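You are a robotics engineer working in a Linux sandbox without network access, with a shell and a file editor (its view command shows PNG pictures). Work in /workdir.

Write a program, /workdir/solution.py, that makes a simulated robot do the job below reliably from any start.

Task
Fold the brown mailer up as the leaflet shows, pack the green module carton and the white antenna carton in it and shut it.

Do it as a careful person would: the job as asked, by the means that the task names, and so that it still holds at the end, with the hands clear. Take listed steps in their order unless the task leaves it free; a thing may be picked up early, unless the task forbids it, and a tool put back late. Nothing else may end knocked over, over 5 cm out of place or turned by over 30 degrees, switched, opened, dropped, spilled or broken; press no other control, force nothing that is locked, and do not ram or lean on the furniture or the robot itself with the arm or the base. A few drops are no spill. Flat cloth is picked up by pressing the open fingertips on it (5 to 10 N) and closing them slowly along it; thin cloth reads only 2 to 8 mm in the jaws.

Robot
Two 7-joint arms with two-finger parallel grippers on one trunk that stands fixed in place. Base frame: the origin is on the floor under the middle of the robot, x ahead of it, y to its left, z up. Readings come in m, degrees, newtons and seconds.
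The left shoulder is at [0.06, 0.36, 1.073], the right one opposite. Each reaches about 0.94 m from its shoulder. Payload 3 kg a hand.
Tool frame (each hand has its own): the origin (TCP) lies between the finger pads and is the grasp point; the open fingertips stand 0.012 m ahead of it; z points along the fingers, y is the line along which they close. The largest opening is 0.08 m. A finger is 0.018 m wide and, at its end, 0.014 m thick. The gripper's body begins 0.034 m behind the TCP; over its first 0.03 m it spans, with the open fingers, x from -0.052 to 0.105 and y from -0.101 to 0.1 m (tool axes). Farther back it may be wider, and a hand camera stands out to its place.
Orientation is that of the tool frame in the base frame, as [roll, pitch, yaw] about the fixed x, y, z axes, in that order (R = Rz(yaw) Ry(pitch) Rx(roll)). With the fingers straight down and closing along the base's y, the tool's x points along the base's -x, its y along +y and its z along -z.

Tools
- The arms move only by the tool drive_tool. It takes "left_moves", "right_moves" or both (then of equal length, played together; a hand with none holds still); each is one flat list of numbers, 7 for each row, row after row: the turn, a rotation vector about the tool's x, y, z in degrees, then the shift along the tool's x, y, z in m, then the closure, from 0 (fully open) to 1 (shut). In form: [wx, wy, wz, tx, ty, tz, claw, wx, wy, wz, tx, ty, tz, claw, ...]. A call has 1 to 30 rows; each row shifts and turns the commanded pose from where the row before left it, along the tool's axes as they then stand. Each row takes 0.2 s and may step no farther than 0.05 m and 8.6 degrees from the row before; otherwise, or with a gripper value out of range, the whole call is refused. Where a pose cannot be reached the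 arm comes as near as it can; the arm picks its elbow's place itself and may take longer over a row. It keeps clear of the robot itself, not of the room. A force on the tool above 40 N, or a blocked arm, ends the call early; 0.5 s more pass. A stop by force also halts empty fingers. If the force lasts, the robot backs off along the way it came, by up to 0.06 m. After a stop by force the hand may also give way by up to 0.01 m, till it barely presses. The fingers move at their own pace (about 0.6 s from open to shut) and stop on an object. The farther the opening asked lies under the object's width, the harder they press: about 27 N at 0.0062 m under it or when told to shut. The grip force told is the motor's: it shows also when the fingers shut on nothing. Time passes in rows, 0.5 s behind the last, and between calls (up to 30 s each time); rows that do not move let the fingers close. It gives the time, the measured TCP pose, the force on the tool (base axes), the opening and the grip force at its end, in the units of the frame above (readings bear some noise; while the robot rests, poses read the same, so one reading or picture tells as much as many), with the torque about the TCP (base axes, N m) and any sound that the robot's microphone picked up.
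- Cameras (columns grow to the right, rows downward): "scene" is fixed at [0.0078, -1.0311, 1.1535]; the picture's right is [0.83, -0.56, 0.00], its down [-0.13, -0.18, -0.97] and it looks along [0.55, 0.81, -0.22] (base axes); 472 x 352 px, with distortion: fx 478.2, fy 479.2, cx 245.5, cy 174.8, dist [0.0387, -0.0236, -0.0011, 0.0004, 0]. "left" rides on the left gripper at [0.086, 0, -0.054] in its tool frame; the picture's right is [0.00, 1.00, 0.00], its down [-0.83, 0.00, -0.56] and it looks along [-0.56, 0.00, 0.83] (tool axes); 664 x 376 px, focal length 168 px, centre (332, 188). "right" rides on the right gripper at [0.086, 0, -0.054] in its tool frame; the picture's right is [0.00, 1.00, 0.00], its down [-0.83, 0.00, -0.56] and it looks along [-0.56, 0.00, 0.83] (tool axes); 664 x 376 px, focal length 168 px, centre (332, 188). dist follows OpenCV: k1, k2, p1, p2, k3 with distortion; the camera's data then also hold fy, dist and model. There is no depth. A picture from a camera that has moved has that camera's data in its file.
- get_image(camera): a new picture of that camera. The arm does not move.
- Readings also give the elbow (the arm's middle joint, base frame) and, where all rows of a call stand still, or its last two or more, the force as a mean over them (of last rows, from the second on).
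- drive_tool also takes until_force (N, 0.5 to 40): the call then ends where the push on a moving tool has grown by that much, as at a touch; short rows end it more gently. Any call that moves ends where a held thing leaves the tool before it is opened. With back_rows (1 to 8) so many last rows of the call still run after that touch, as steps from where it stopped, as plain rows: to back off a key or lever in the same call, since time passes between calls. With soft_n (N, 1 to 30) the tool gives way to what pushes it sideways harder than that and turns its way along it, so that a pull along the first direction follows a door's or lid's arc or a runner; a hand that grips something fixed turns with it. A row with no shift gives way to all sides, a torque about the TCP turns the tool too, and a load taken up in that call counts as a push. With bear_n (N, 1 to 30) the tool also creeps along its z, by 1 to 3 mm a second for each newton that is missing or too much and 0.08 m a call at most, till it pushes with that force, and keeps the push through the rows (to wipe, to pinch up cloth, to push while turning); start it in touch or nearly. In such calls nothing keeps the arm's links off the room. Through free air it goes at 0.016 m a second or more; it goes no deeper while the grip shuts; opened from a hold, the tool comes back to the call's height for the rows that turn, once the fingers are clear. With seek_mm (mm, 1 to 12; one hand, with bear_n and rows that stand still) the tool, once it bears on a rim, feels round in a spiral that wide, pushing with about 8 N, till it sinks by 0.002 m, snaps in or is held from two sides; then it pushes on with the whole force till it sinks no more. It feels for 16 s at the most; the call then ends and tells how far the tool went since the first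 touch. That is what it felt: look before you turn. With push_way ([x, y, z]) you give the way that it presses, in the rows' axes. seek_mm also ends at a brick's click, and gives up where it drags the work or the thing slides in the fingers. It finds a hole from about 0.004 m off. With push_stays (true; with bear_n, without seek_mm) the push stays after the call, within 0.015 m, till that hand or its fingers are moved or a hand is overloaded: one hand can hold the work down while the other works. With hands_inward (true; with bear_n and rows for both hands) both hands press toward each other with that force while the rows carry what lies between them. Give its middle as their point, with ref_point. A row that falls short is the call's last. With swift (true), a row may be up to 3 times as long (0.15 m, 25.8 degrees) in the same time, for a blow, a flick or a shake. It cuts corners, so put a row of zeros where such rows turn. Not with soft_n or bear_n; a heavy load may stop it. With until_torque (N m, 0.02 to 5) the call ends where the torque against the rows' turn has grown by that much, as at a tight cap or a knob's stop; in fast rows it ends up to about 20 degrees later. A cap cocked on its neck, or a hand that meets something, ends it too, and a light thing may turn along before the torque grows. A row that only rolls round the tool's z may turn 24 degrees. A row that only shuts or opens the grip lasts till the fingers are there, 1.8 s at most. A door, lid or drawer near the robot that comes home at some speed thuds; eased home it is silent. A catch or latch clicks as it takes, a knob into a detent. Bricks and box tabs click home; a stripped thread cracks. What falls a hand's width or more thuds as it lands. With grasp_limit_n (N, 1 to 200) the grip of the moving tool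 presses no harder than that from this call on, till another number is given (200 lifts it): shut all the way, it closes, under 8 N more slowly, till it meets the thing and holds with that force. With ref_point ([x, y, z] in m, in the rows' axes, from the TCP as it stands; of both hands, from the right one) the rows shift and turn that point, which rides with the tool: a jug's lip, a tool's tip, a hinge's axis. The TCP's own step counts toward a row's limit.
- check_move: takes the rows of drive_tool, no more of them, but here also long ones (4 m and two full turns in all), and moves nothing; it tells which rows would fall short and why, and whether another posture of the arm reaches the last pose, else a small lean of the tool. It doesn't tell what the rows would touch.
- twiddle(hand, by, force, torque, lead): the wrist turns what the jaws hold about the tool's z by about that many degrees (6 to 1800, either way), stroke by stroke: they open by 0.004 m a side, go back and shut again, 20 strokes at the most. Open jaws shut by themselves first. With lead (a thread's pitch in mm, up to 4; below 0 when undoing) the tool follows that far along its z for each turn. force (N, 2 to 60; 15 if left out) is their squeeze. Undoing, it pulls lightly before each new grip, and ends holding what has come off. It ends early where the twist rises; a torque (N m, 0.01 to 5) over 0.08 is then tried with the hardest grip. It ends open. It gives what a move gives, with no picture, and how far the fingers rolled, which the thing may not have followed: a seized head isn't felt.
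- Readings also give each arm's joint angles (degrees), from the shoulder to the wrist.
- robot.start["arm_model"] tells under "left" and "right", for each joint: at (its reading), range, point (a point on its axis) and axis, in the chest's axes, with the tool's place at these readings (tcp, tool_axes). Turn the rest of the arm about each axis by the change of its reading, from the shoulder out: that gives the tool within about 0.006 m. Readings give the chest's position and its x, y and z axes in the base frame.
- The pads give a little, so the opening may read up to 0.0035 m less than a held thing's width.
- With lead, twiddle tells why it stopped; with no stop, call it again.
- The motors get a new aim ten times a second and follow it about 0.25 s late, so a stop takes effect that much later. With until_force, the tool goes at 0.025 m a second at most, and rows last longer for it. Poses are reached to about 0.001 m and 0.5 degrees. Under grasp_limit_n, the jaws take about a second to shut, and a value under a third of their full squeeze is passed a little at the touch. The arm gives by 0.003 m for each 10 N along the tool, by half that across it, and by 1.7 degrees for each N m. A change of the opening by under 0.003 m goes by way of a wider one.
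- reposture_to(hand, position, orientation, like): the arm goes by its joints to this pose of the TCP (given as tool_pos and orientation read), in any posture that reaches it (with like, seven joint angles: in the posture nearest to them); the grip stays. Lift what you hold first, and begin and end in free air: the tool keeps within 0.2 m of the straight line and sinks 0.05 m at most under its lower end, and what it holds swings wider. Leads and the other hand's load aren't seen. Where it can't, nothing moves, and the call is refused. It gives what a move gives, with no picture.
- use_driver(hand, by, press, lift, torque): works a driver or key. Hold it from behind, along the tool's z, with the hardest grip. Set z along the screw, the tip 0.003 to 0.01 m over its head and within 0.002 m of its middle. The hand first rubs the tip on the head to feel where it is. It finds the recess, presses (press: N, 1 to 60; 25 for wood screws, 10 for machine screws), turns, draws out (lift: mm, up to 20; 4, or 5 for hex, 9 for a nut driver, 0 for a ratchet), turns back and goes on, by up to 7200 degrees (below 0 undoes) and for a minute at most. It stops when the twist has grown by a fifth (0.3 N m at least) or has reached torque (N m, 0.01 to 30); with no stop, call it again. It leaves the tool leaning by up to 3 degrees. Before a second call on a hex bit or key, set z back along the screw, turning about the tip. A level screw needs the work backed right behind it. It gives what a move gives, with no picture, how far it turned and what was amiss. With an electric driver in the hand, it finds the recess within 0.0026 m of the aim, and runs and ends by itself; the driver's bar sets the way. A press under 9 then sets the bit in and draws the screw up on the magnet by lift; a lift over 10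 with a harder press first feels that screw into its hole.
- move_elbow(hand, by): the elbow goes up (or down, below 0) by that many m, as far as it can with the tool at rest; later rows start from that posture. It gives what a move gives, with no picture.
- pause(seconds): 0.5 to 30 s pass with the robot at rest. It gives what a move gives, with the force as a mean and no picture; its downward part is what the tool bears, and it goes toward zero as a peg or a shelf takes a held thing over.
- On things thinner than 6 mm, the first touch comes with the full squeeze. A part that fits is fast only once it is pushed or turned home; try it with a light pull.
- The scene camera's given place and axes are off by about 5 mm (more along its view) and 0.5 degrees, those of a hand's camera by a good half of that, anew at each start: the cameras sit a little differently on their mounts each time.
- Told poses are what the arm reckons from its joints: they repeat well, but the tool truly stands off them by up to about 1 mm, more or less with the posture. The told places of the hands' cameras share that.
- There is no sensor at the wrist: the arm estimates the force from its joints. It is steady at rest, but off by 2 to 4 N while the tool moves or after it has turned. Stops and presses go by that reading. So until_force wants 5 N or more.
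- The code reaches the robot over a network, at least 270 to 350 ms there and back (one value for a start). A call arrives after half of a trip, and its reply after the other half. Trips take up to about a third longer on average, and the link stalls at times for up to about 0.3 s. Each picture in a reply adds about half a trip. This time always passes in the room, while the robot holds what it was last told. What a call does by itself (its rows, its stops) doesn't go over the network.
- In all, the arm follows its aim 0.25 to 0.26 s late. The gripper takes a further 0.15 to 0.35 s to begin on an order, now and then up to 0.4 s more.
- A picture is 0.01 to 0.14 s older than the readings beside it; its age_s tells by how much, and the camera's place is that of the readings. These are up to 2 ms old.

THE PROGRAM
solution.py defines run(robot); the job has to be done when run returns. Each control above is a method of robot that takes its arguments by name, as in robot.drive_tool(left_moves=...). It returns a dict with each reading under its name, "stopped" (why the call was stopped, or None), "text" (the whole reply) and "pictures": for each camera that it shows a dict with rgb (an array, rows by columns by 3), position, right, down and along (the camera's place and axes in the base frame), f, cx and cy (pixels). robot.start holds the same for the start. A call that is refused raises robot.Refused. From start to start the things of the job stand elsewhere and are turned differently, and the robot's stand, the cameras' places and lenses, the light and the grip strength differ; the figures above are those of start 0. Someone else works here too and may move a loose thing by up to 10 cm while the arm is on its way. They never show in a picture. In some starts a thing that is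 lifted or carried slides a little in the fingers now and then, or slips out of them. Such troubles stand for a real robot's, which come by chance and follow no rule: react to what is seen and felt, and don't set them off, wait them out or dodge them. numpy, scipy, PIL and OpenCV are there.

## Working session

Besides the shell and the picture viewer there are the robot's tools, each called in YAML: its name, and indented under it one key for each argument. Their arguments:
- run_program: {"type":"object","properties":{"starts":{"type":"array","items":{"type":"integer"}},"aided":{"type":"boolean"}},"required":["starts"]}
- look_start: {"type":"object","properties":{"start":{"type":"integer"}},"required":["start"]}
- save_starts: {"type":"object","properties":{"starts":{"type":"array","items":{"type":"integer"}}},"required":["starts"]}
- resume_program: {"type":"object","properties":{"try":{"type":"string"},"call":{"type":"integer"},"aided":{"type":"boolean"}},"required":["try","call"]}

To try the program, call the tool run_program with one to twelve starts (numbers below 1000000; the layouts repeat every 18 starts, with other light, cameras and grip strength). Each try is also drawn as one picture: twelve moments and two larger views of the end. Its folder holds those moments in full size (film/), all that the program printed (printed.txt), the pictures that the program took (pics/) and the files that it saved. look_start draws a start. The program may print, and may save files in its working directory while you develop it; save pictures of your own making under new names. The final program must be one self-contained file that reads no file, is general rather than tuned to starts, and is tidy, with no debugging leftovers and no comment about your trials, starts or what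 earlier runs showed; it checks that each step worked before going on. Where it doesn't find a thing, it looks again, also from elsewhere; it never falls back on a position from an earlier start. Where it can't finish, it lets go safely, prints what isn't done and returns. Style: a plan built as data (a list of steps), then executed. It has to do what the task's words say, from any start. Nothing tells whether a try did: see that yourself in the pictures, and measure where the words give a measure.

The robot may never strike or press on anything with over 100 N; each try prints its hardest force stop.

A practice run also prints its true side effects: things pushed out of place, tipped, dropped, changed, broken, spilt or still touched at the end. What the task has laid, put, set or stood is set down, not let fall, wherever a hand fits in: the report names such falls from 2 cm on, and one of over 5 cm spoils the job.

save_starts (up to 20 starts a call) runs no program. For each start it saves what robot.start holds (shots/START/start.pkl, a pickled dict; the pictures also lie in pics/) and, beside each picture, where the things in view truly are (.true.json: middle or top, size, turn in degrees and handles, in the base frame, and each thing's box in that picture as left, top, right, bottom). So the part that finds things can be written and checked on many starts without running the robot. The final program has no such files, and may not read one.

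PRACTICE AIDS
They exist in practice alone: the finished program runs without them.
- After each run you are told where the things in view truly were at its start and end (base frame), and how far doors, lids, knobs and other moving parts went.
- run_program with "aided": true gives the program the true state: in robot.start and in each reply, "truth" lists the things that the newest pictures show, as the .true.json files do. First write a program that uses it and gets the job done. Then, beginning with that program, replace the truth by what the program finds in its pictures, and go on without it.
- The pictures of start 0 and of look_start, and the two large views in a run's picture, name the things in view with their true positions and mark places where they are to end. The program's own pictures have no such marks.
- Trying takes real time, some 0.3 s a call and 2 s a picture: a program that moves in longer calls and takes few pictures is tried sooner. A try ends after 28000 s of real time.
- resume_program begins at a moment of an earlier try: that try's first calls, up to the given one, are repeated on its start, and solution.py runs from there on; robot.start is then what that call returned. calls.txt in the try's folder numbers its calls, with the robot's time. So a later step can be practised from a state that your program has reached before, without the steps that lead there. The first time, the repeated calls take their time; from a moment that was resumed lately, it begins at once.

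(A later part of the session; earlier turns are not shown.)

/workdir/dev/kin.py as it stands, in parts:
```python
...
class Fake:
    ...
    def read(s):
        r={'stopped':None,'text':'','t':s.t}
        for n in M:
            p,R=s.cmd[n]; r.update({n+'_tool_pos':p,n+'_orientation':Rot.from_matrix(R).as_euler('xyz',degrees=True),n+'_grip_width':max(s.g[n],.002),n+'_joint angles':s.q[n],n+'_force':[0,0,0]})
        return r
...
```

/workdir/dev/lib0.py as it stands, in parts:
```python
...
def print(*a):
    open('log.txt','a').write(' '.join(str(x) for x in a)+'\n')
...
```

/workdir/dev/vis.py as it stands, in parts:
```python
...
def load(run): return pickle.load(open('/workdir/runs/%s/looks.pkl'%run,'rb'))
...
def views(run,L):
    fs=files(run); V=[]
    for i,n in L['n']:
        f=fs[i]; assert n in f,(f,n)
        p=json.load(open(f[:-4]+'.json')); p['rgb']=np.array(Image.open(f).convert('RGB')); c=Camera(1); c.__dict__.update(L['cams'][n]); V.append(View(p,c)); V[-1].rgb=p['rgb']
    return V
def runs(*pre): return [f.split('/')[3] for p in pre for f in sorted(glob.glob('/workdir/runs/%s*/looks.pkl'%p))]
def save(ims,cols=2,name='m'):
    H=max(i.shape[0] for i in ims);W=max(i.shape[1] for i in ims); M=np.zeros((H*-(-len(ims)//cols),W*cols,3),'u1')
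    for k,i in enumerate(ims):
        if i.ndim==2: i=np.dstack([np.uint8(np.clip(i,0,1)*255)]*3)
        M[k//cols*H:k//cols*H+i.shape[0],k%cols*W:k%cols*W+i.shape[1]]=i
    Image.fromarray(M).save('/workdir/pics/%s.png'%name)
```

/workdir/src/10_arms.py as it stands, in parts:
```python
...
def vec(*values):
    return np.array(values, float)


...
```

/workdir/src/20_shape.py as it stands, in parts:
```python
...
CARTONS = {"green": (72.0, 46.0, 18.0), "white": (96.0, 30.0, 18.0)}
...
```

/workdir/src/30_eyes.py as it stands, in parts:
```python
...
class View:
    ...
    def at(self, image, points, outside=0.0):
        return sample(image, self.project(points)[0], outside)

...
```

```bash
cd /workdir && sed -n 380,720p src/50_job.py; cat src/90_run.py
```

```text
            if stuck() - slack > 2:
                break
        else:
            raise Trouble("the flap's edge was not felt")
        offset = r + stuck() - slack - length
        angles = np.r_[0, span(0, 52, 5)]
        radii = length - np.interp(angles, [0, 10, 30, 50], [6, 7.5, 6.5, 4.5])
        arc = [corner(offset + r * cos(a), z + r * sin(a)) for a, r in zip(angles, radii)]
        away = np.r_[flap.outward, 0, 0, 0, 0, 0]
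        brace = self.aim(-hand) + 4 * away
        self.go_both({hand: arc, -hand: [brace] * len(arc)})
        lifted = stuck() - slack > 1.8
        self.go_both({hand: [arc[-1] + 5 * away, arc[-1] + 0.7 * length * away],
                      -hand: [brace + raised(-3 * away, 2)] * 2}, 8)
        if not lifted:
            raise Trouble("the flap's edge slipped off the fingers")

    def raise_front(self):
        """Get the open jaws round the front wall's edge, shut them and turn the wall upright."""
        flap, gap, depth, hold = FRONT_FLAP, 36.0, 20.0, (66, 20, 180, -14, 29)

        def round_edge(at, lean):
            r = flap.length * cos(at) + CARD / 2 * sin(at) - depth * sin(lean) - gap / 2 * cos(lean)
            z = CARD / 2 * (1 - cos(at)) + flap.length * sin(at) - depth * cos(lean) + gap / 2 * sin(lean)
            return flap.way(r, z, lean, 90, gap)

        if self.bends["front"] < 19:
            self.lift_edge(RIGHT, flap, hold)
        else:
            self.press(LEFT, *hold, depth=7)
        first = max(self.bends["front"], 25)
        angle = max(first + 20, 62)
        leans = min(27, 100 - angle), 90 - angle
        self.hop(RIGHT, round_edge(first, leans[0]) + np.r_[20 * flap.outward, 0, 0, 0, 0, 0])
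        self.go(RIGHT, *[round_edge(a, np.interp(a, [first, angle - 15], leans)) for a in span(first, angle - 15)], step=4)
        self.seize(RIGHT, CARD, "front wall")
        self.holds[RIGHT] = "edge"
        self.rest(LEFT)
        start, crease = self.aim(RIGHT), np.r_[flap.crease, CARD / 2]
        self.go(RIGHT, *[np.r_[crease + turn(-a, 0, 0) @ (start[:3] - crease), start[3:5], start[5] + a, 0]
                         for a in span(0, 90 - angle)], step=8)

    def raise_back(self):
        """Hold the back wall down and turn the floor up by the pinched front wall, to break their crease."""
        held = self.aim(RIGHT)
        hold = vec(-60, FLOOR_V + 32, CARD + 6, 180, -21, 21, 0)

        def tilted(angle):
            return held + [0, 2 * FLOOR_V * (1 - cos(angle)), 2 * FLOOR_V * sin(angle), 0, 0, 0, 0]

        self.hop(LEFT, raised(hold, 8), 70)
        self.go(LEFT, raised(hold, -9), step=2)
        self.go(RIGHT, *map(tilted, span(0, 88)), step=8)
        self.go(RIGHT, *map(tilted, span(88, 42)), step=12)
        self.go(LEFT, raised(hold, 15), step=6)
        self.go(LEFT, hold + [-140, 0, 60, 0, 0, 0, 0])
        self.rest(LEFT)
        self.go(RIGHT, *map(tilted, span(42, 3)), step=12)
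        self.go(RIGHT, tilted(0.5), step=1.5)
        self.hold_flat(LEFT)
        self.bends["front"] = 50
        self.expect("back", 35, 24)

    def fold_back_wall(self):
        def pushing(angle, radius, u, lean_u, lean_v):
            return touching(BACK_FLAP.behind(angle, radius, u), -90, lean_u, lean_v)

        def sweep(*keys, step):
            self.go(RIGHT, *[pushing(*key) for key in blend(*keys)], step=step)

        self.hold_flat(LEFT)
        self.hop(RIGHT, pushing(18, 135, 165, 55, 0), 130)
        sweep((18, 135, 165, 55, 0), (18, 135, 110, 55, 0), (35, 138, 110, 60, 0), (70, 145, 108, 58, 20),
              (125, 140, 106, 50, 28), (125, 130, 70, 35, 32), (125, 55, 30, 20, 32), step=12)
        sweep((125, 55, 30, 20, 32), (157, 55, 30, 20, 28), step=3)
        self.robot.pause(seconds=12)
        sweep((157, 55, 30, 20, 28), (125, 55, 30, 20, 32), (105, 130, 70, 35, 32), (100, 140, 106, 50, 28),
              (70, 145, 108, 58, 20), (70, 145, 190, 58, 20), step=12)
        self.rest(RIGHT)
        self.bends.update({("back ear", side): -20 for side in HANDS})
        self.expect("back", 91, 80)

    def fold_front_wall(self):
        def pushing(angle):
            early = np.interp(angle, [70, 135], [1, 0])
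            return touching(FRONT_FLAP.behind(angle, 55, -28), 45 * early, -6 * early, -12 - 15 * early)

        self.hold_flat(LEFT)
        between = (80, -100, 120, 50, -15, -5, 0)
        self.go(RIGHT, between)
        self.hop(RIGHT, pushing(35))
        self.go(RIGHT, *map(pushing, span(35, 135)), step=5)
        self.go(RIGHT, *map(pushing, span(135, 157)), step=3)
        self.robot.pause(seconds=12)
        self.go(RIGHT, *map(pushing, span(157, 70, 10)), step=10)
        self.go(RIGHT, raised(pushing(70), 50), between)
        self.rest(RIGHT)
        self.bends.update({("front ear", side): -20 for side in HANDS})
        self.expect("front", 91, 80)

    def fold_back_ear(self, hand):
        def pushing(angle, radius, z, *stance):
            spot = outside(vec(EAR_U, FLOOR_V, z), vec(1, 0, 0), vec(0, -1, 0), angle, radius)
            return mirrored(hand, touching(spot, *stance))

        # The push bends the back wall forward; easing off once lets it spring back before the wrist passes the wing.
        keys = [(-48, 58, 36, 108, 40, 12), (0, 49, 36, 84, 42, -4), (42, 49, 36, 76, 42, -4), (5, 52, 36, 72, 42, -4),
                (45, 50, 35, 60, 40, -4), (70, 47, 32, 40, 33, -3), (88, 47, 30, 6, 14, -4), (104, 47, 30, 0, -2, -5),
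                (140, 45, 30, 0, -4, -10), (185, 45, 30, 0, -4, -10)]
        path = [pushing(*key) for key in blend(*keys)]
        self.hold_flat(-hand)
        self.go(hand, path[0] + mirrored(hand, (50, 0, 20, 0, 0, 0, 0)), path[0])
        self.go(hand, *path, step=8)
        self.robot.pause(seconds=1)
        self.go(hand, *[pushing(*key) for key in blend(keys[-1], keys[-2], (70, 58, 30, 0, 0, -3), step=10)])
        self.shift(hand, u=70 * hand, v=-20, z=60)
        self.rest(hand)
        self.expect_square(("back ear", hand), 40)

    def fold_front_ear(self, hand):
        def pushing(angle, radius, z, *stance):
            spot = outside(vec(EAR_U, -FLOOR_V, z), vec(1, 0, 0), vec(0, 1, 0), angle, radius)
            return mirrored(hand, touching(spot, *stance))

        keys = [(-48, 48, 9, 0, 18, 0), (0, 60, 9, 0, 18, -3), (35, 54, 9, 0, 18, 0), (70, 46, 22, 0, 8, 4),
                (100, 42, 24, 0, 0, 4), (150, 42, 24, 0, 0, 4), (185, 42, 24, 0, 0, 4)]
        path = [pushing(*key) for key in blend(*keys, step=8)]
        self.hold_flat(-hand)
        self.hop(hand, path[0])
        self.go(hand, *path, step=8)
        self.robot.pause(seconds=1)
        self.go(hand, *[pushing(*key) for key in blend(keys[-1], keys[-3], (70, 50, 30, 0, 0, 4), step=10)])
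        self.rest(hand)
        self.expect_square(("front ear", hand), 40)

    def straighten_back(self, hand):
        def pushing(angle):
            return mirrored(hand, touching(BACK_FLAP.behind(angle, 135, 120), 90, 55, 12))

        self.hold_flat(-hand)
        self.go(hand, pushing(52) + mirrored(hand, (70, 0, 0, 0, 0, 0, 0)), pushing(52))
        self.go(hand, *map(pushing, span(52, 89)), pushing(75), step=8)
        self.shift(hand, u=70 * hand)
        self.rest(LEFT, RIGHT)
        self.expect("back", 88, 76)

    def lock_side(self, hand):
        """Roll a side wall over the ears and seat its tabs; only when they are locked does it stay upright."""
        if self.bends["outer", hand] < 78:
            self.hold_wall(-hand, "front wall")
            self.roll_side(hand)
            self.seat_tabs(hand)
            self.rest(LEFT, RIGHT)
        self.bends.update({(name, hand): 90 for name in ("outer", "ridge", "inner")}, front=90, back=90)
        self.bends["lid"] = self.bends["lid"] or 1
        self.locate()

    def roll_side(self, hand):
        def straddling(pad_u, z, clear=1.5):
            gap = FLOOR_U + CARD / 2 + clear - pad_u
            return mirrored(hand, (pad_u + gap / 2, 0, z, 0, 0, 0, gap))

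        self.hold_wall(-hand, "front wall")
        if self.bends["ridge", hand] + self.bends["inner", hand] > 62:
            self.raise_curled_side(hand)
        else:
            self.raise_side(hand)
            self.go(hand, straddling(74, 84, 24), straddling(77, 66, 27), straddling(77, 64, 27), straddling(56, 62, 6), step=5)
        self.bends.update({("outer", hand): 52, ("ridge", hand): 55, ("inner", hand): 20})
        self.go(hand, straddling(54, 50, 4), straddling(60, 38), straddling(70, 28), straddling(77, 25), step=5)
        self.bends["inner", hand] = 50

    def raise_side(self, hand):
        """Tilt the box by its front wall to get a finger under the side wall, and push that upright."""
        held, rear = raised(self.aim(-hand), 5), vec(0, FLOOR_V, 0)

        def tilted(angle):
            return np.r_[rear + turn(-angle, 0, 0) @ (held[:3] - rear), stance(turn(-angle, 0, 0) @ box_axes(held)), 0]

        def raising(angle):
            lean = np.interp(angle, [5, 20, 50, 90], [24, 38, 38, 12])
            spot = SIDE_FLAP.behind(angle, np.interp(angle, [5, 20, 45], [129, 122, 114]), 0)
            return mirrored(hand, touching(spot, np.interp(angle, [35, 70], [90, 0]), lean, 0))

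        self.hop(hand, raising(5.5) + mirrored(hand, (20, 0, 0, 0, 0, 0, 0)))
        self.go(-hand, *map(tilted, span(0, 25)), step=8)
        self.go(hand, raising(5.5), step=4)
        self.go(-hand, *map(tilted, span(25, 3)), step=8)
        self.go(-hand, held, raised(held, -5), step=2)
        self.go(hand, *map(raising, span(5.5, 90)), step=12)
        self.go(hand, mirrored(hand, (90, 0, 108, 0, 5, 0, 0)), mirrored(hand, (78, 0, 96, 0, 0, 0, 0)), step=5)

    def raise_curled_side(self, hand):
        """Take a side wall that has sprung open again between the jaws and push it upright."""
        def forking(angle, lean, gap, back=0):
            tip = SIDE_FLAP.behind(angle, 53)[0] + gap / 2 * vec(-cos(lean), 0, sin(lean))
            return mirrored(hand, (*(tip + back * vec(sin(lean), 0, cos(lean))), 0, lean, 0, gap))

        first = min(self.bends["outer", hand], 52) - 7
        self.hop(hand, forking(first, 42, 80, 50))
        keys = (first, 42, 80), (85, 42, 80), (85, 42, 52), (85, 0, 50)
        self.go(hand, *[forking(*key) for key in blend(*keys)], step=5)

    def seat_tabs(self, hand):
        """Squeeze the rolled wall while rising, which eases its tabs over the floor; then press it down with the palm."""
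        def astride(z, gap):
            return mirrored(hand, (95 - max(gap - 13, 0) / 2, 0, z, 0, 0, 0, gap))

        def press(gap):
            self.grip(hand, gap)
            self.go(hand, astride(26, gap), step=4)
            for z in (14, 12, 10, 8):
                if self.arms.load(hand) < 28:
                    self.go(hand, *[astride(z, gap)] * 3, step=1.5)

        before = self.arms.clicks
        self.shift(-hand, z=3)
        for _ in range(5):
            with suppress(Trouble):
                self.go(hand, astride(25, 25), step=4)
                self.go(hand, astride(25, 13), astride(26, 3), astride(30, 3), step=1.2)
            for gap in (8, 11.5) if self.felt(hand)[6] < 12.5 else ():
                with suppress(Trouble):
                    press(gap)
            if self.arms.clicks > before:
                break
        self.shift(hand, z=13, step=4)
        self.let_go(hand, 30, 60)
        if self.arms.clicks == before:
            raise Trouble("the tabs have not clicked home")

    def pack(self, colour, side):
        clarity, pose = self.find_carton(colour)
        if clarity < PLAIN and self.is_packed(colour, side):
            return
        if clarity < GLIMPSED:
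            raise Trouble(f"the {colour} carton is not seen")
        hand, lean = self.pick(colour, pose), 12
        place = mirrored(side, (33, 3, CARD + 6 + CARTONS[colour][1] / 2 * sin(lean), 0, -lean, 0, 0))
        self.shift(hand, u=hand * max(290 - hand * self.aim(hand)[0], 0), z=6, step=20)
        self.go(hand, mirrored(hand, (290, 0, 30, 0, 0, 0, 0)), step=20)
        self.approach({hand: mirrored(hand, (230, 0, 30, 0, 0, 0, 0))})
        self.go(hand, mirrored(hand, (200, 0, 88, 0, 0, 0, 0)), raised(place, 76), step=20)
        self.set_down(hand, place)
        if not self.is_packed(colour, hand):
            raise Trouble(f"the {colour} carton is not seen in the mailer")

    def lid_hinge(self):
        return vec(0, FLOOR_V + WALL * cos(self.bends["back"]), CARD / 2 + WALL * sin(self.bends["back"]))

    def on_lid(self, hand, u, along, inward, axes, gap):
        """A way point given in the lid's own frame, in which the lid stands upright at v = 0."""
        lid, hinge = turn(self.bends["back"] + self.bends["lid"] - 90, 0, 0), self.lid_hinge()
        return mirrored(hand, np.r_[hinge + lid @ vec(u, -inward, along), stance(lid @ axes), gap])

    def fold_tuck(self, hand):
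        def pinching(angle, u=64, gap=0):
            axes = turn(angle, 0, 0) @ box_axes(vec(0, 0, 0, -90, 80, 0, 0))
            return self.on_lid(hand, u, LID + 38 * cos(angle), 38 * sin(angle), axes, gap)

        self.hold_wall(-hand, "side wall")
        first = self.bends["tuck"]
        self.go(hand, pinching(first, 200, 60), pinching(first, 100, 60))
        self.go(hand, pinching(first, gap=60), step=10)
        self.seize(hand, CARD, "tuck flap")
        self.go(hand, *map(pinching, span(first, 108)))
        self.go(hand, *map(pinching, span(108, 66, 8)))
        self.let_go(hand, 50, 120)
        self.rest(hand)
        self.expect("tuck", 56, 35)

    def fold_wing(self, hand):
        axes = box_axes(vec(0, 0, 0, -90, 80, 0, 0))

        def pushing(angle, radius, gap):
            point, normal = outside(vec(WING_U, 0), vec(1, 0), vec(0, 1), angle, radius)
            u, inward = point + 7 * abs(normal[1]) * normal
            return self.on_lid(hand, u, 62, inward - 7 - gap / 2, axes, gap)

        self.hold_wall(-hand, "side wall")
        keys = [(-30, 52, 60), (10, 46, 60), (40, 46, 60), (90, 42, 60), (135, 40, 60)]
        path = [pushing(*key) for key in blend(*keys)]
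        self.go(hand, path[0] + mirrored(hand, (70, 0, 10, 0, 0, 0, 0)), path[0])
        self.go(hand, *path, step=6)
        self.go(hand, *[self.on_lid(hand, u, 62, 2, axes, gap) for u, gap in ((55, 44), (52, 28), (51, 16), (51, 10))], step=2)
        self.robot.pause(seconds=2)
        self.grip(hand, 80)
        self.go(hand, pushing(100, 66, 80), step=8)
        self.shift(hand, u=120 * hand, step=15)
        self.rest(LEFT, RIGHT)
        in_line = mirrored(hand, (WING_U - 10, -52, 150, 0, 0, 0, 80))
        self.go(hand, self.gate(hand, in_line), in_line)
        self.expect_square(("wing", hand), 70)
        self.rest(hand)

    def shut_lid(self):
        """Cradle the corner of lid and tuck in the open jaws and turn it down till the tuck is in."""

        def cradling(lid, tuck, gap=70.0, on_tuck=42.0):
            on_lid = np.sqrt(gap ** 2 - (on_tuck * sin(tuck)) ** 2) - on_tuck * cos(tuck)
            up, forward, hinge = vec(0, 0, 1), vec(0, -1, 0), vec(0, FLOOR_V + 1, CARD / 2 + WALL)
            front, _ = outside(hinge + LID * (cos(lid) * up + sin(lid) * forward), up, forward, lid + tuck, on_tuck)
            across = outside(hinge, up, forward, lid, LID - on_lid)[0] - front
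            lean = min(np.degrees(np.arctan2(-across[2], across[1])), np.interp(tuck, [25, 70], [35, 56]))
            return np.r_[front + gap / 2 * vec(0, cos(lean), -sin(lean)), 90, 0, lean, gap]

        if self.bends["lid"] > 76:
            return
        hold = vec(-93.5, -10, RIM + 9, 90, -85, 0, 50)
        self.hop(LEFT, hold + [-60, 0, 6, 0, 0, 0, 0])
        self.go(LEFT, raised(hold, 6), step=15)
        self.holds[LEFT] = "flat"
        self.go(LEFT, raised(hold, -3), step=1.5)
        lid, tuck = self.bends["lid"], self.bends["tuck"]
        # The lid leads, so that its spring keeps the tuck from sliding under the finger; at 48 degrees
        # the tuck's edge still swings clear over the front wall.
        keys = [(lid - 4, tuck - 22), (lid, tuck), (lid + 11, tuck + 10), (min(lid + 22, 64), 90),
                (min(lid + 26, 48), 100), (min(lid + 30, 48), 110), (69, 110)]
        self.hop(RIGHT, cradling(*keys[0]), 270)
        self.go(RIGHT, *[cradling(*key) for key in blend(*keys)], step=6)
        self.go(RIGHT, (0, -29, self.aim(RIGHT)[2] + 3, 90, 0, 0, 80), (0, -29, RIM + 1, 90, 0, 0, 80), step=2)
        self.go(LEFT, raised(hold, 8), hold + [-90, 0, 30, 0, 0, 0, 0], step=15)
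        self.rest(LEFT, RIGHT)
        self.bends["tuck"] = 90
        self.expect("lid", 85, 76)

    def press_lid(self):
        self.hop(RIGHT, (0, -42, RIM + 18, 0, 0, 0, 70))
        self.go(RIGHT, (0, -42, RIM - 4, 0, 0, 0, 70), step=1.5)
        self.robot.pause(seconds=5)
        self.shift(RIGHT, z=20, step=3)
        self.rest(RIGHT)
        self.expect("lid", 90, 85)


# After trouble in a step, its panels are looked at anew and the plan goes back by so many steps.
Step = namedtuple("Step", "name action arguments panels back", defaults=((), (), 0))

PLAN = [
    Step("find the things", Job.survey),
    Step("make room", Job.clear_room),
    Step("lay the blank square", Job.square_up, back=1),
    Step("keep the room clear", Job.clear_room),
    Step("raise the front wall", Job.raise_front, (), ["front"], back=3),
    Step("raise the back wall", Job.raise_back, (), ["back", "front"], back=1),
    Step("fold the back wall", Job.fold_back_wall, (), ["back"]),
    Step("fold the front wall", Job.fold_front_wall, (), ["front"]),
    Step("fold the right back ear", Job.fold_back_ear, [RIGHT], ["back", ("back ear", RIGHT)]),
    Step("fold the right front ear", Job.fold_front_ear, [RIGHT], ["front", ("front ear", RIGHT)]),
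    Step("fold the left back ear", Job.fold_back_ear, [LEFT], ["back", ("back ear", LEFT)]),
    Step("fold the left front ear", Job.fold_front_ear, [LEFT], ["front", ("front ear", LEFT)]),
    Step("set the back wall upright", Job.straighten_back, [LEFT], ["back"]),
    Step("keep the room clear", Job.clear_room),
    Step("lock the right side wall", Job.lock_side, [RIGHT], [("outer", RIGHT), ("ridge", RIGHT)]),
    Step("lock the left side wall", Job.lock_side, [LEFT], [("outer", LEFT), ("ridge", LEFT)]),
    Step("pack the green module carton", Job.pack, ["green", LEFT]),
    Step("pack the white antenna carton", Job.pack, ["white", RIGHT]),
    Step("fold the tuck flap", Job.fold_tuck, [RIGHT], ["tuck"]),
    Step("fold the right wing", Job.fold_wing, [RIGHT], [("wing", RIGHT)]),
    Step("fold the left wing", Job.fold_wing, [LEFT], [("wing", LEFT)]),
    Step("shut the lid", Job.shut_lid, (), ["lid", "tuck"]),
    Step("press the lid home", Job.press_lid, (), ["lid", "tuck"], back=1),
]
ATTEMPTS = 5


def run(robot):
    job = Job(robot)
    failures = [0] * len(PLAN)
    index = 0
    while index < len(PLAN) and max(failures) < ATTEMPTS:
        step = PLAN[index]
        try:
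            step.action(job, *step.arguments)
            index += 1
        except (Trouble, robot.Refused) as trouble:
            print(f"Trouble in '{step.name}': {trouble}")
            failures[index] += 1
            index -= step.back
            for holder_first in (False, True, False, True):
                try:
                    job.recover(step.panels, holder_first)
                    break
                except (Trouble, robot.Refused) as further:
                    print(f"Trouble in drawing back: {further}")
            else:
                break
    if index < len(PLAN):
        print("Not done: " + "; ".join(step.name for step in PLAN[index:]))
    else:
        print("The mailer is folded, packed and shut.")
```

```bash
cd /workdir && for s in 29 31; do echo == $s; awk '/^STEP/{n=$2} n==17' runs/070_start$s/log.txt | cut -c1-260; done; ls runs/070_start31 runs/070_start31/film
```

```text
== 29
STEP 17 pack the white antenna carton 755.4
760.5 R 346 97 106 1 0 0 52 | 
761.9 R 346 97 46 1 0 0 52 | 
   carton#36 white 1 [ 561.  -328.    -0.2] 0.97 [ 1.   0.  -0.2]
764.5 R 347 96 6 0 0 0 52 | 
766.4 R 347 96 6 0 0 0 0 w29.1 | 
767.5 R 347 96 24 0 0 0 0 w29.1 | W=(560,-328,767,180,0)
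768.5 R 347 96 30 0 0 0 0 w29.1 | W=(560,-328,773,180,0)
770.5 R 290 0 30 0 0 0 0 w29.1 | W=(465,-271,774,180,0)
771.7 R 230 0 30 0 0 0 0 | W=(465,-246,749,180,0)
   see#37 [467.3  18.4   0.3] 0.60 | 
774.1 R 33 3 88 0 -12 0 0 err [195.7  -5.8 -58.   -0.5  12.1  -0.1] |  stopped in row 1 (right hand): the held thing left the tool; the commanded pose is now the measured 
FAIL Trouble('stopped in row 1 (right hand): the held thing left the tool; the commanded pose is now the measured one') [[3, 6, -1, 136, 31, 42, -112], [35, 19, -11, 148, 17, 13, 8]]
   snap 99 
776.3 R 229 -3 30 -1 0 0 0 | 
777.3 R 229 -3 30 -1 0 0 0 | 
778.7 R 229 -3 75 -1 0 0 0 | 
782.8 R 319 91 170 90 20 0 80 | 
784.4 reposture 1 [ 0.4  0.2 -0.3 -0.1  0.1  0.1] [1, 6, 1, 136, 31, 42, -112]
   see#38 [467.7  19.1  -0.1] 0.81 | 
STEP 17 pack the white antenna carton 787.1
792.9 R 265 -2 106 0 0 0 52 w57.0 | 
794.3 R 265 -2 46 0 0 0 52 | 
   carton#40 white 1 [ 466.2 -246.7   -0.3] 0.99 [ 1.2 -0.7 -0.3]
796.9 R 266 -1 6 0 0 0 52 | 
798.7 R 266 -1 6 0 0 0 0 w29.1 | 
799.9 R 266 -1 24 0 0 0 0 w29.1 | W=(465,-247,767,180,0)
801.1 R 290 -1 30 0 0 0 0 w29.1 | W=(464,-271,773,180,0)
802.1 R 290 0 30 0 0 0 0 w29.1 | 
803.3 R 230 0 30 0 0 0 0 w29.1 | W=(466,-211,773,180,0)
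   see#41 [467.3  18.2   0.3] 0.60 | 
808.1 R 33 3 88 0 -12 0 0 w29.1 | W=(469,-14,830,-180,12)
809.6 R 33 3 36 0 -12 0 0 w29.1 | W=(469,-15,778,-180,12)
811.2 R 33 3 28 0 -12 0 0 w29.1 | W=(470,-14,771,-180,12)
812.6 R 33 3 22 0 -12 0 0 w29.1 | W=(469,-14,764,-180,12)
814.0 R 33 3 17 0 -12 0 0 w29.1 | W=(470,-14,760,-180,12)
815.2 R 33 3 13 0 -12 0 0 w29.1 | W=(470,-14,756,-180,12)
816.4 R 33 3 11 0 -12 0 0 err [-0.5  0.3  1.7] w29.1 | 
818.2 R 33 3 11 0 -12 0 41 | W=(470,-15,752,180,0)
820.4 R 33 3 111 0 -12 0 41 | 
821.6 R 20 0 115 0 0 0 80 | 
824.2 R 280 0 115 0 0 0 80 | 
828.2 R 319 91 170 90 20 0 80 | 
   among#42 True
== 31
STEP 17 pack the white antenna carton 699.9
706.4 R 260 179 106 0 0 0 52 | 
707.9 R 260 179 46 0 0 0 52 | 
   carton#30 white 1 [ 648.4 -239.6    0. ] 0.90 [ 0.4 -0.6  0. ]
710.7 R 262 178 6 0 0 0 52 | 
712.1 R 262 178 6 0 0 0 0 w28.4 | 
713.4 R 262 178 24 0 0 0 0 w28.4 | W=(648,-239,766,180,0)
714.6 R 290 178 30 0 0 0 0 w28.4 | W=(648,-267,773,180,0)
717.3 R 290 0 30 0 0 0 0 w28.4 | W=(470,-268,773,180,0)
718.6 R 230 0 30 0 0 0 0 w28.4 | W=(470,-208,773,180,0)
   see#31 [469.7  23.4   0.7] 0.57 | 
723.8 R 33 3 88 0 -12 0 0 | W=(473,-44,752,-180,0)
724.9 R 33 3 36 0 -12 0 0 err [-0.   0.6 52.5] |  stopped in row 1 (right hand): the held thing left the tool; the commanded pose is now the measured 
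FAIL Trouble('stopped in row 1 (right hand): the held thing left the tool; the commanded pose is now the measured one') [[4, 6, -2, 135, 31, 42, -112], [64, 25, -22, 122, 0, 42, 43]]
   snap 81 
727.5 R 33 4 89 0 -12 0 0 | 
728.6 R 33 4 89 0 -12 0 0 | 
730.3 R 24 3 133 0 -12 0 0 | 
735.6 R 324 86 170 89 20 0 80 | 
737.5 reposture 1 [-0.  -0.3  0.4 -0.1  0.2  0.1] [5, 6, -3, 136, 31, 42, -112]
   see#32 [469.2  21.2   0.5] 0.72 ERR [ 0.2 -1.6 -0. ] | 
STEP 17 pack the white antenna carton 740.5
   carton#33 white 3 None 0.00 [0.]
746.1 R 351 -22 220 0 0 0 80 | 
   carton#34 white 1 None 0.00 [0.]
750.0 R 352 128 190 90 0 0 80 | 
   carton#35 white 1 None 0.00 [0.]
752.6 R 322 88 170 90 20 0 80 | 
756.4 L -309 -17 220 0 0 0 80 | 
   carton#36 white 1 None 0.00 [0.]
760.4 L -308 133 190 -90 0 0 80 | 
   carton#37 white 1 None 0.00 [0.]
763.0 L -278 93 170 -90 -20 0 80 | 
766.6 R 20 0 115 0 0 0 80 | 
769.6 R 280 0 115 0 0 0 80 | 
773.7 R 322 88 170 90 20 0 80 | 
   among#38 True
runs/070_start31:
calls.txt
film
film.png
log.txt
looks.pkl
pics
printed.txt
solution.py
state_0.pkl
state_1.pkl
state_10.pkl
state_11.pkl
state_12.pkl
state_13.pkl
state_14.pkl
state_15.pkl
state_16.pkl
state_17.pkl
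state_18.pkl
state_19.pkl
state_2.pkl
state_20.pkl
state_21.pkl
state_22.pkl
state_23.pkl
state_3.pkl
state_4.pkl
state_5.pkl
state_6.pkl
state_7.pkl
state_8.pkl
state_9.pkl

runs/070_start31/film:
00_0s.png
01_68s.png
02_134s.png
03_339s.png
04_476s.png
05_624s.png
06_726s.png
07_866s.png
08_957s.png
09_1026s.png
10_1053s.png
11_1087s.png
```

```bash
cd /workdir && cat dev/debug.py dev/vis.py dev/build.py; cat dev/exp.py | head -30
```

```text
# ---- development wrapper ----
import pickle, base64, traceback, zlib
np.set_printoptions(precision=1,suppress=True,linewidth=200)
def log(*a): open('log.txt','a').write(' '.join(str(x) for x in a)+'\n')
def things(r):
    T=r.get('truth',[]); return T['things'] if isinstance(T,dict) else T
def abbr(n): return ''.join(w[0] for w in n[13:].split())
_last={}
def changes(r,full=False):
    out=[]
    for t in things(r):
        if t['name']=='brown mailer': k,v='box',(*[round(x*1000) for x in t['centre']],round(wrap(t['yaw']+90)),t['tilt'])
        elif t['name'].startswith('brown mailer') and 'now' in t: k,v=abbr(t['name']),round(t['now'])
        elif 'carton' in t['name'] and 'centre' in t: k,v=t['name'][0].upper(),(*[round(x*1000) for x in t['centre']],round(t['yaw']),t['tilt'])
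        else: continue
        if (full and v) or np.abs(np.array(_last.get(k,0))-v).max()>1: out.append('%s=%s'%(k,str(v).replace(' ',''))); _last[k]=v
    return ' '.join(sorted(out))
QUIET=[0]
def tr(k,r=None):
    for t in things(r or JOB.arms.reading):
        if t['name'].startswith('brown mailer') and abbr(t['name'])==k: return t
_drive=Arms.drive
def guard(s,paths):
    h=next(iter(paths)); ws=paths[h]; o=paths.get(-h,[s.aim[-h]])[-1]
    if min(np.linalg.norm((w-o)[:2]) for w in ws)>260 or (len(ws)==2 and np.linalg.norm((ws[0]-ws[1])[:3])<3): return
    n=min(ws,key=lambda w:np.linalg.norm((w-o)[:2])); d=np.r_[(o-n)[:2]/np.linalg.norm((o-n)[:2]),0,0,0,0,0]; bad=[]
    for k in (24,12):
        P={**paths,h:[ws[0]]+[w+k*d for w in ws[1:]]}
        t=s.robot.check_move(**{HANDS[g]+'_moves':[float(x) for a,b in zip(W,W[1:]) for x in s.row(a,b)] for g,W in P.items()})['text']
        if 'meet' not in t: break
        bad=[k,re.search(r'row \d+',t)[0],len(ws)-1]
    if bad: log('   GUARD',s.reading['t'],*bad)
def drive(s,paths,*a):
    if GUARD: guard(s,paths)
    try: _drive(s,paths,*a)
    finally:
        B=JOB.box or Frame(0,0,90); o=[]
        for h,ws in paths.items():
            c=B.to_local(ws[-1]); e=B.to_local(s.felt(h))-c
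            o+=[HANDS[h][0].upper(),' '.join('%d'%round(x) for x in c)]+(['err',e[:6] if abs(e[3:6]).max()>1.2 else e[:3]] if abs(e[:6]).max()>1.2 else [])+(['w%.1f'%(e[6]+c[6])] if abs(e[6])>.6 else [])
            if s.load(h)>24: o+=['%dN'%s.load(h)]
            if JOINTS: o+=[[round(x) for x in s.reading[HANDS[h]+'_joint angles']]]
        if not QUIET[0]: log(s.reading['t'],*o,'|',changes(s.reading),*[l[:100] for l in s.reading['text'].split('\n') if not l.startswith(("left","right","t:","chest","stops so"))])
Arms.drive=drive
_rep=Arms.reposture
def rep(s,h,w,l):
    t=s.reading['t']; _rep(s,h,w,l)
    if s.reading['t']>t: log(s.reading['t'],'reposture',h,(s.felt(h)-s.aim[h])[:6],[round(x) for x in s.reading[HANDS[h]+'_joint angles']])
Arms.reposture=rep
PIV={'back wall':(0,61.5),'front wall':(0,-61.5),'left outer wall':(-98.3,0),'right outer wall':(98.3,0)}
def true_frame(r):
    p=[];q=[]
    for t in things(r):
        if not t['name'].startswith('brown mailer'): continue
        n=t['name'][13:]
        if n=='':
            c=complex(*t['centre'][:2])*1000; p+=[-50,50]; q+=[c+k*np.exp(1j*np.radians(t['yaw'])) for k in (-50,50)]
        if n in PIV: p.append(complex(*PIV[n])); q.append(complex(*t['pivot'][:2])*1000)
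    if len(p)<2: return None
    p=np.array(p);q=np.array(q); r=((q-q.mean())*np.conj(p-p.mean())).sum(); r/=abs(r); o=q.mean()-r*p.mean()
    return Frame(o.real,o.imag,wrap(np.degrees(np.angle(r))+90))
NAMES={'fw':'front','bw':'back','l':'lid','tf':'tuck',**{c+k:(n,sd) for c,sd in(('l',-1),('r',1)) for k,n in dict(fe='front ear',be='back ear',lw='wing',ow='outer',wt='ridge',iw='inner').items()}}
def true_bends(r): return {NAMES[abbr(t['name'])]:t['now'] for t in things(r) if t['name'].startswith('brown mailer') and 'now' in t}

LOOKS=[];NPIC=[0];TR=[[]]
def _look(s,*names):
    R={n:s.robot.get_image(camera=n) for n in names or CAMERAS}; TR[0]=sum((things(r) for r in R.values()),[]); V=[]
    for n,r in R.items():
        V.append(View(r['pictures'][n],s.cameras[n])); V[-1].n=(NPIC[0],n); NPIC[0]+=1
    return V
Job.look=_look
def rec(fn,views,*a):
    LOOKS.append(dict(fn=fn,step=CUR[0],n=[v.n for v in views],a=a,cams={k:dict(c.__dict__) for k,c in JOB.cameras.items()},truth=TR[0])); pickle.dump(LOOKS,open('looks.pkl','wb'))
INV={v:k for k,v in NAMES.items()}
_follow=follow
def follow(views,pose,bends,doubtful):
    rec('follow',views,pose,dict(bends),doubtful); p,b=_follow(views,pose,bends,doubtful); r={'truth':TR[0]}; T=true_frame(r); tb=true_bends(r)
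    e=np.r_[p[:2]-T.pose[:2],wrap(p[2]-T.pose[2])] if T else vec(0)
    log('   see#%d'%(len(LOOKS)-1),p,'%.2f'%SHARE[0],*(['ERR',e] if np.abs(e).max()>1.5 else []),*['%s=%d/%s'%(INV[k],v,'%d'%tb[k] if k in tb else '?') for k,v in b.items() if k in doubtful or abs(tb.get(k,v)-v)>6],'|',changes(r))
    return p,b
_fit=fit;SHARE=[0]
def fit(*a,**k):
    r=_fit(*a,**k); SHARE[0]=r[2]; return r
_spot=spot_carton
def spot_carton(views,colour,*a):
    rec('spot_carton',views,colour); r=_spot(views,colour,*a); p=r.pose; t=[t for t in TR[0] if t['name'].startswith(colour) and 'carton' in t['name']]
    e=np.r_[p[:2]-1000*vec(*t[0]['centre'][:2]),wrap(p[2]-t[0]['yaw'],0,180)] if t and p is not None else vec(0)
    if r.clarity<.75 or abs(e).max()>2 or len(views)==1: log('   carton#%d'%(len(LOOKS)-1),colour,len(views),p,'%.2f'%r.clarity,e)
    return r
_among=carton_among
def carton_among(view,*a):
    rec('carton_among',[view],*a); r=_among(view,*a); log('   among#%d'%(len(LOOKS)-1),r); return r or TRUTH
def snap(*cams):
    JOB.look(*(cams or ('scene',))); log('   snap',NPIC[0],changes({'truth':TR[0]}))
_init=Job.__init__
def init(job,robot):
    global JOB
    JOB=job; _init(job,robot)
    if STATE:
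        st=pickle.loads(zlib.decompress(base64.b64decode(STATE))); job.arms.aim=st.pop('aim')
        for k,d in st.pop('cameras').items(): job.cameras[k].__dict__.update(d)
        job.__dict__.update({k:(Frame(*v[1:]) if isinstance(v,tuple) and v[:1]==('Frame',) else v) for k,v in st.items()})
Job.__init__=init
class Stop(Exception): pass
CUR=[-1];FAILS=[0]
def wrapped(i,step):
    def act(job,*a):
        if i<FIRST and CUR[0]<0: return
        CUR[0]=i
        st={k:(('Frame',*v.pose) if isinstance(v,Frame) else v) for k,v in job.__dict__.items() if k not in('robot','arms')}
        t=job.robot.pause(seconds=.5)['t']; st['aim']=job.arms.aim; st['cameras']={k:c.__dict__ for k,c in job.cameras.items()}
        if job.room is not None: st['room']=job.room.round().astype('i2')
        if not __import__('os').path.exists('state_%d.pkl'%i): pickle.dump((t,zlib.compress(pickle.dumps(st))),open('state_%d.pkl'%i,'wb'))
        log('STEP',i,step.name,t)
        if i>LAST: raise Stop()
        try: step.action(job,*a)
        except Exception as e:
            known=isinstance(e,(Trouble,job.robot.Refused)); FAILS[0]+=1
            log('FAIL',repr(e)[:170] if known else traceback.format_exc(),[[round(x) for x in job.arms.reading[n+'_joint angles']] for n in ('left','right')]); snap('left','right','scene')
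            if not known or FAILS[0]>MAXFAIL: raise Stop()
            raise
    return step._replace(action=act)
_run=run
def run(robot):
    PLAN[:]=[wrapped(i,s) for i,s in enumerate(PLAN+[Step('end',lambda j:0)])]
    try: _run(robot)
    except Stop: pass
def F(h): return vec(*JOB.arms.reading[HANDS[h]+'_force'])@JOB.box.axes
# offline replay of recorded vision calls
import sys,glob,pickle,time,numpy as np
from PIL import Image
import json
g={}; exec(''.join(open(f).read() for f in sorted(glob.glob('/workdir/src/*.py'))),g); globals().update({k:v for k,v in g.items() if k[0]!='_'})
src=open('/workdir/dev/debug.py').read()
for a,b in (('def things','_last='),('PIV=','LOOKS=')): exec(src[src.index(a):src.index(b)])
np.set_printoptions(precision=1,suppress=True,linewidth=200)
INV={v:k for k,v in NAMES.items()}
def load(run): return pickle.load(open('/workdir/runs/%s/looks.pkl'%run,'rb'))
def files(run): return sorted([f for f in glob.glob('/workdir/runs/%s/pics/*.png'%run) if not f.split('/')[-1].startswith('000')],key=lambda f:int(f.split('/')[-1].split('_')[0]))
def views(run,L):
    fs=files(run); V=[]
    for i,n in L['n']:
        f=fs[i]; assert n in f,(f,n)
        p=json.load(open(f[:-4]+'.json')); p['rgb']=np.array(Image.open(f).convert('RGB')); c=Camera(1); c.__dict__.update(L['cams'][n]); V.append(View(p,c)); V[-1].rgb=p['rgb']
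    return V
def runs(*pre): return [f.split('/')[3] for p in pre for f in sorted(glob.glob('/workdir/runs/%s*/looks.pkl'%p))]
def save(ims,cols=2,name='m'):
    H=max(i.shape[0] for i in ims);W=max(i.shape[1] for i in ims); M=np.zeros((H*-(-len(ims)//cols),W*cols,3),'u1')
    for k,i in enumerate(ims):
        if i.ndim==2: i=np.dstack([np.uint8(np.clip(i,0,1)*255)]*3)
        M[k//cols*H:k//cols*H+i.shape[0],k%cols*W:k%cols*W+i.shape[1]]=i
    Image.fromarray(M).save('/workdir/pics/%s.png'%name)
#!/usr/bin/env python3
# build.py [final] [from=RUN:STEP] [last=N] [truth=1] [joints=1]
import sys,glob,pickle,base64,os
os.chdir('/workdir')
o=dict(a.split('=') for a in sys.argv[1:] if '=' in a)
s=''.join(open(f).read() for f in sorted(glob.glob('src/*.py')))
if 'final' not in sys.argv:
    state='';first=0
    if 'from' in o:
        r,first=o['from'].split(':'); run=sorted(glob.glob('runs/'+r+'*'))[-1]
        t,b=pickle.load(open(run+'/state_%s.pkl'%first,'rb')); state=base64.b64encode(b).decode()
        print('resume',run[5:],[l.split()[0] for l in open(run+'/calls.txt') if 'pause' in l and abs(float(l.split()[1])-t)<.26])
        first=o.get('first',first)
    s+='\nGUARD=%s'%o.get('guard',0)+'\nSTATE=%r;FIRST=%s;LAST=%s;TRUTH=%s;JOINTS=%s;MAXFAIL=%s\n'%(state,first,o.get('last',99),o.get('truth',0),o.get('joints',0),o.get('fails',4))+open('dev/debug.py').read()+(open('dev/exp.py').read() if 'exp' in sys.argv else '')
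open('solution.py','w').write(s); compile(s,'solution.py','exec')

_move=Arms.move
def move(s,paths,step=40.):
    if CUR[0] in (8,10) and step==8 and len(paths)==1:
        (h,W),=paths.items()
        for i in range(0,len(W),5): _move(s,{h:W[i:i+5]},step)
    else: _move(s,paths,step)
Arms.move=move
```

View /workdir/runs/070_start31/film.png

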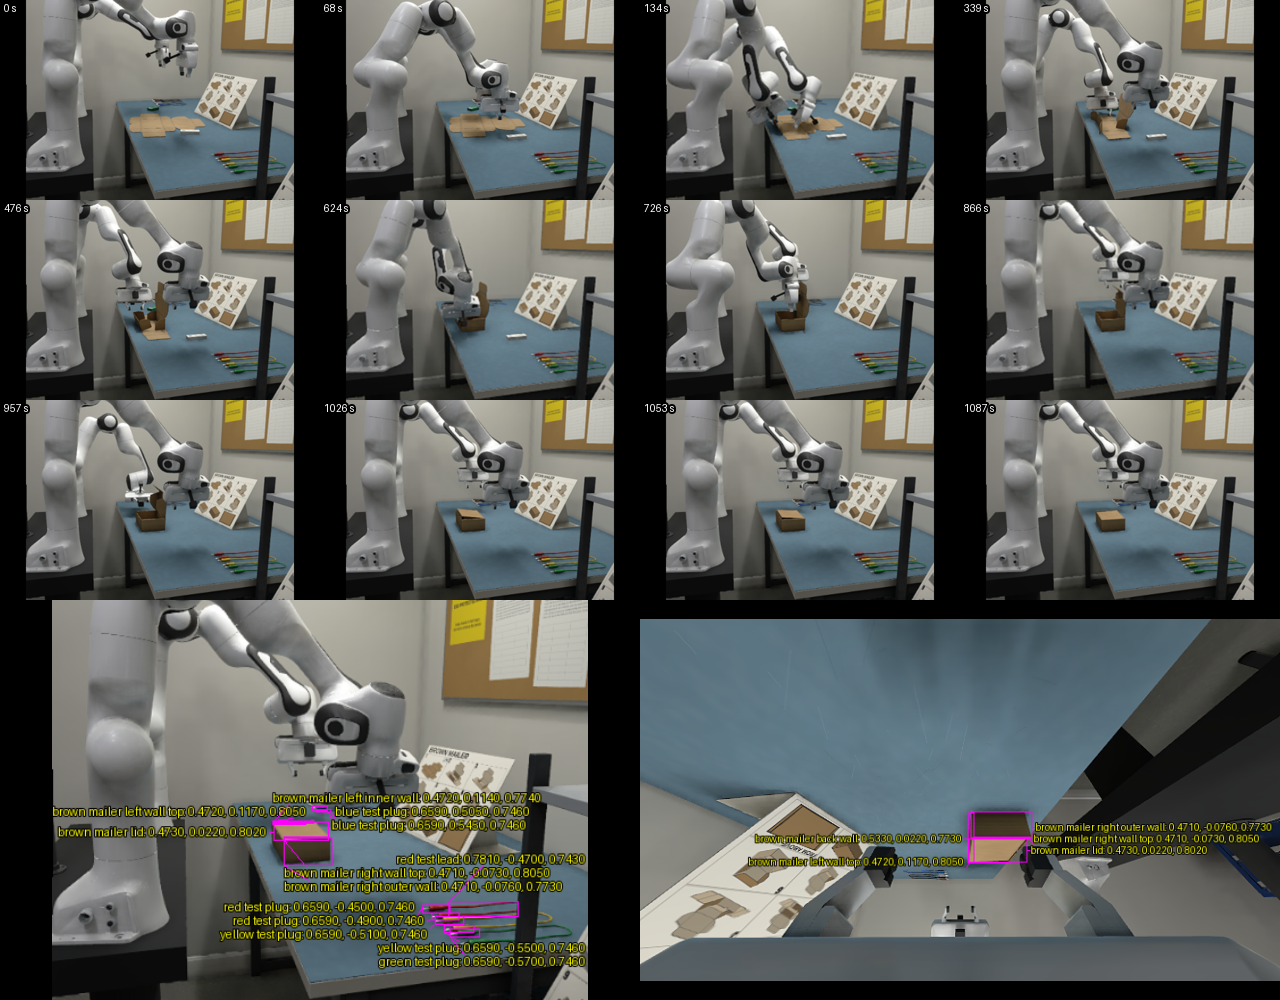

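```bash
cd /workdir && cat > /tmp/am.py <<'E'
exec(open('/workdir/dev/vis.py').read())
ims=[]
for run in runs('066','067','068','069','070'):
    o=[]
    for k,L in enumerate(load(run)):
        if L['fn']!='carton_among': continue
        view,=views(run,L); places,colour=L['a']
        green = view.at(view.maps["green"], places)
        light = view.at(view.light, places)
        white = (1 - view.at(view.card, places, 1)) * (light > np.median(light) + 0.2)
        found = green > 0.6 if colour == "green" else (white > 0.5) & ~ndimage.binary_dilation(green > 0.6, iterations=2)
        t=[t for t in L['truth'] if t['name'].startswith(colour) and 'carton' in t['name']]
        if not t: continue
        o+=[colour[0],'%.2f'%(found.sum()*16/np.prod(CARTONS[colour][:2])),places[found].mean(0)[:2]-1000*vec(*t[0]['centre'][:2])]
        if run in('070_start31','070_start29'): ims.append(view.rgb)
    print(run,*o)
save(ims)
E
python3 /tmp/am.py
```

```text
066_start20 g 0.88 [ 2.3 -1. ] w 0.84 [7.2 1.7]
066_start23 g 0.90 [ 3.2 -0.5] w 0.95 [4.6 2.1]
066_start24 g 0.92 [-0.1  0.4] w 1.08 [-2.1  0.5]
066_start33
067_start23 g 0.91 [ 1.7 -0.7] w 0.92 [3.7 1.9]
067_start25
067_start32
067_start33 g 0.91 [ 3.  -0.6] w 1.04 [-1.5  2.7]
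068_start25 g 0.82 [ 1.5 -1.4] w 1.04 [-0.5  0.2]
069_start26 g 0.84 [-9.   0.1] w 1.08 [-0.9  1.6]
069_start27 g 0.85 [-9.  -0.5] w 1.02 [3.4 3.5]
069_start28 g 0.88 [-9.   0.4] w 0.02 [-82.  369.3] w 1.08 [1.3 1.3]
069_start29 g 0.93 [2.3 0.4]
069_start30 g 0.93 [1.9 0. ] w 0.88 [5.  2.8]
069_start31 g 0.92 [ 2.4 -0.9]
069_start34 g 0.87 [-8.3  0.3] w 1.02 [0.2 2. ]
069_start35 g 0.89 [1.8 0.9] w 0.97 [2.1 0.5]
070_start18 g 0.89 [ 0.4 -0.7] w 0.99 [3.8 1.5]
070_start19 g 0.92 [-6.9  2.4] w 0.98 [4.8 6.1]
070_start21 g 0.89 [ 3.3 -0.5] w 0.91 [2.6 1.7]
070_start22 g 0.86 [ 3.2 -0. ] w 0.96 [ 1.1 -0.3]
070_start29 g 0.90 [1.3 0.3] w 0.88 [4.1 0.7]
070_start31 g 0.87 [ 2. -1.] w 0.68 [13.9  3.4]
070_start32 g 0.92 [ 1.6 -0.7] w 1.06 [0.5 1.4]
070_start38 g 0.90 [3.2 1.1] w 0.92 [1.  0.2]
```

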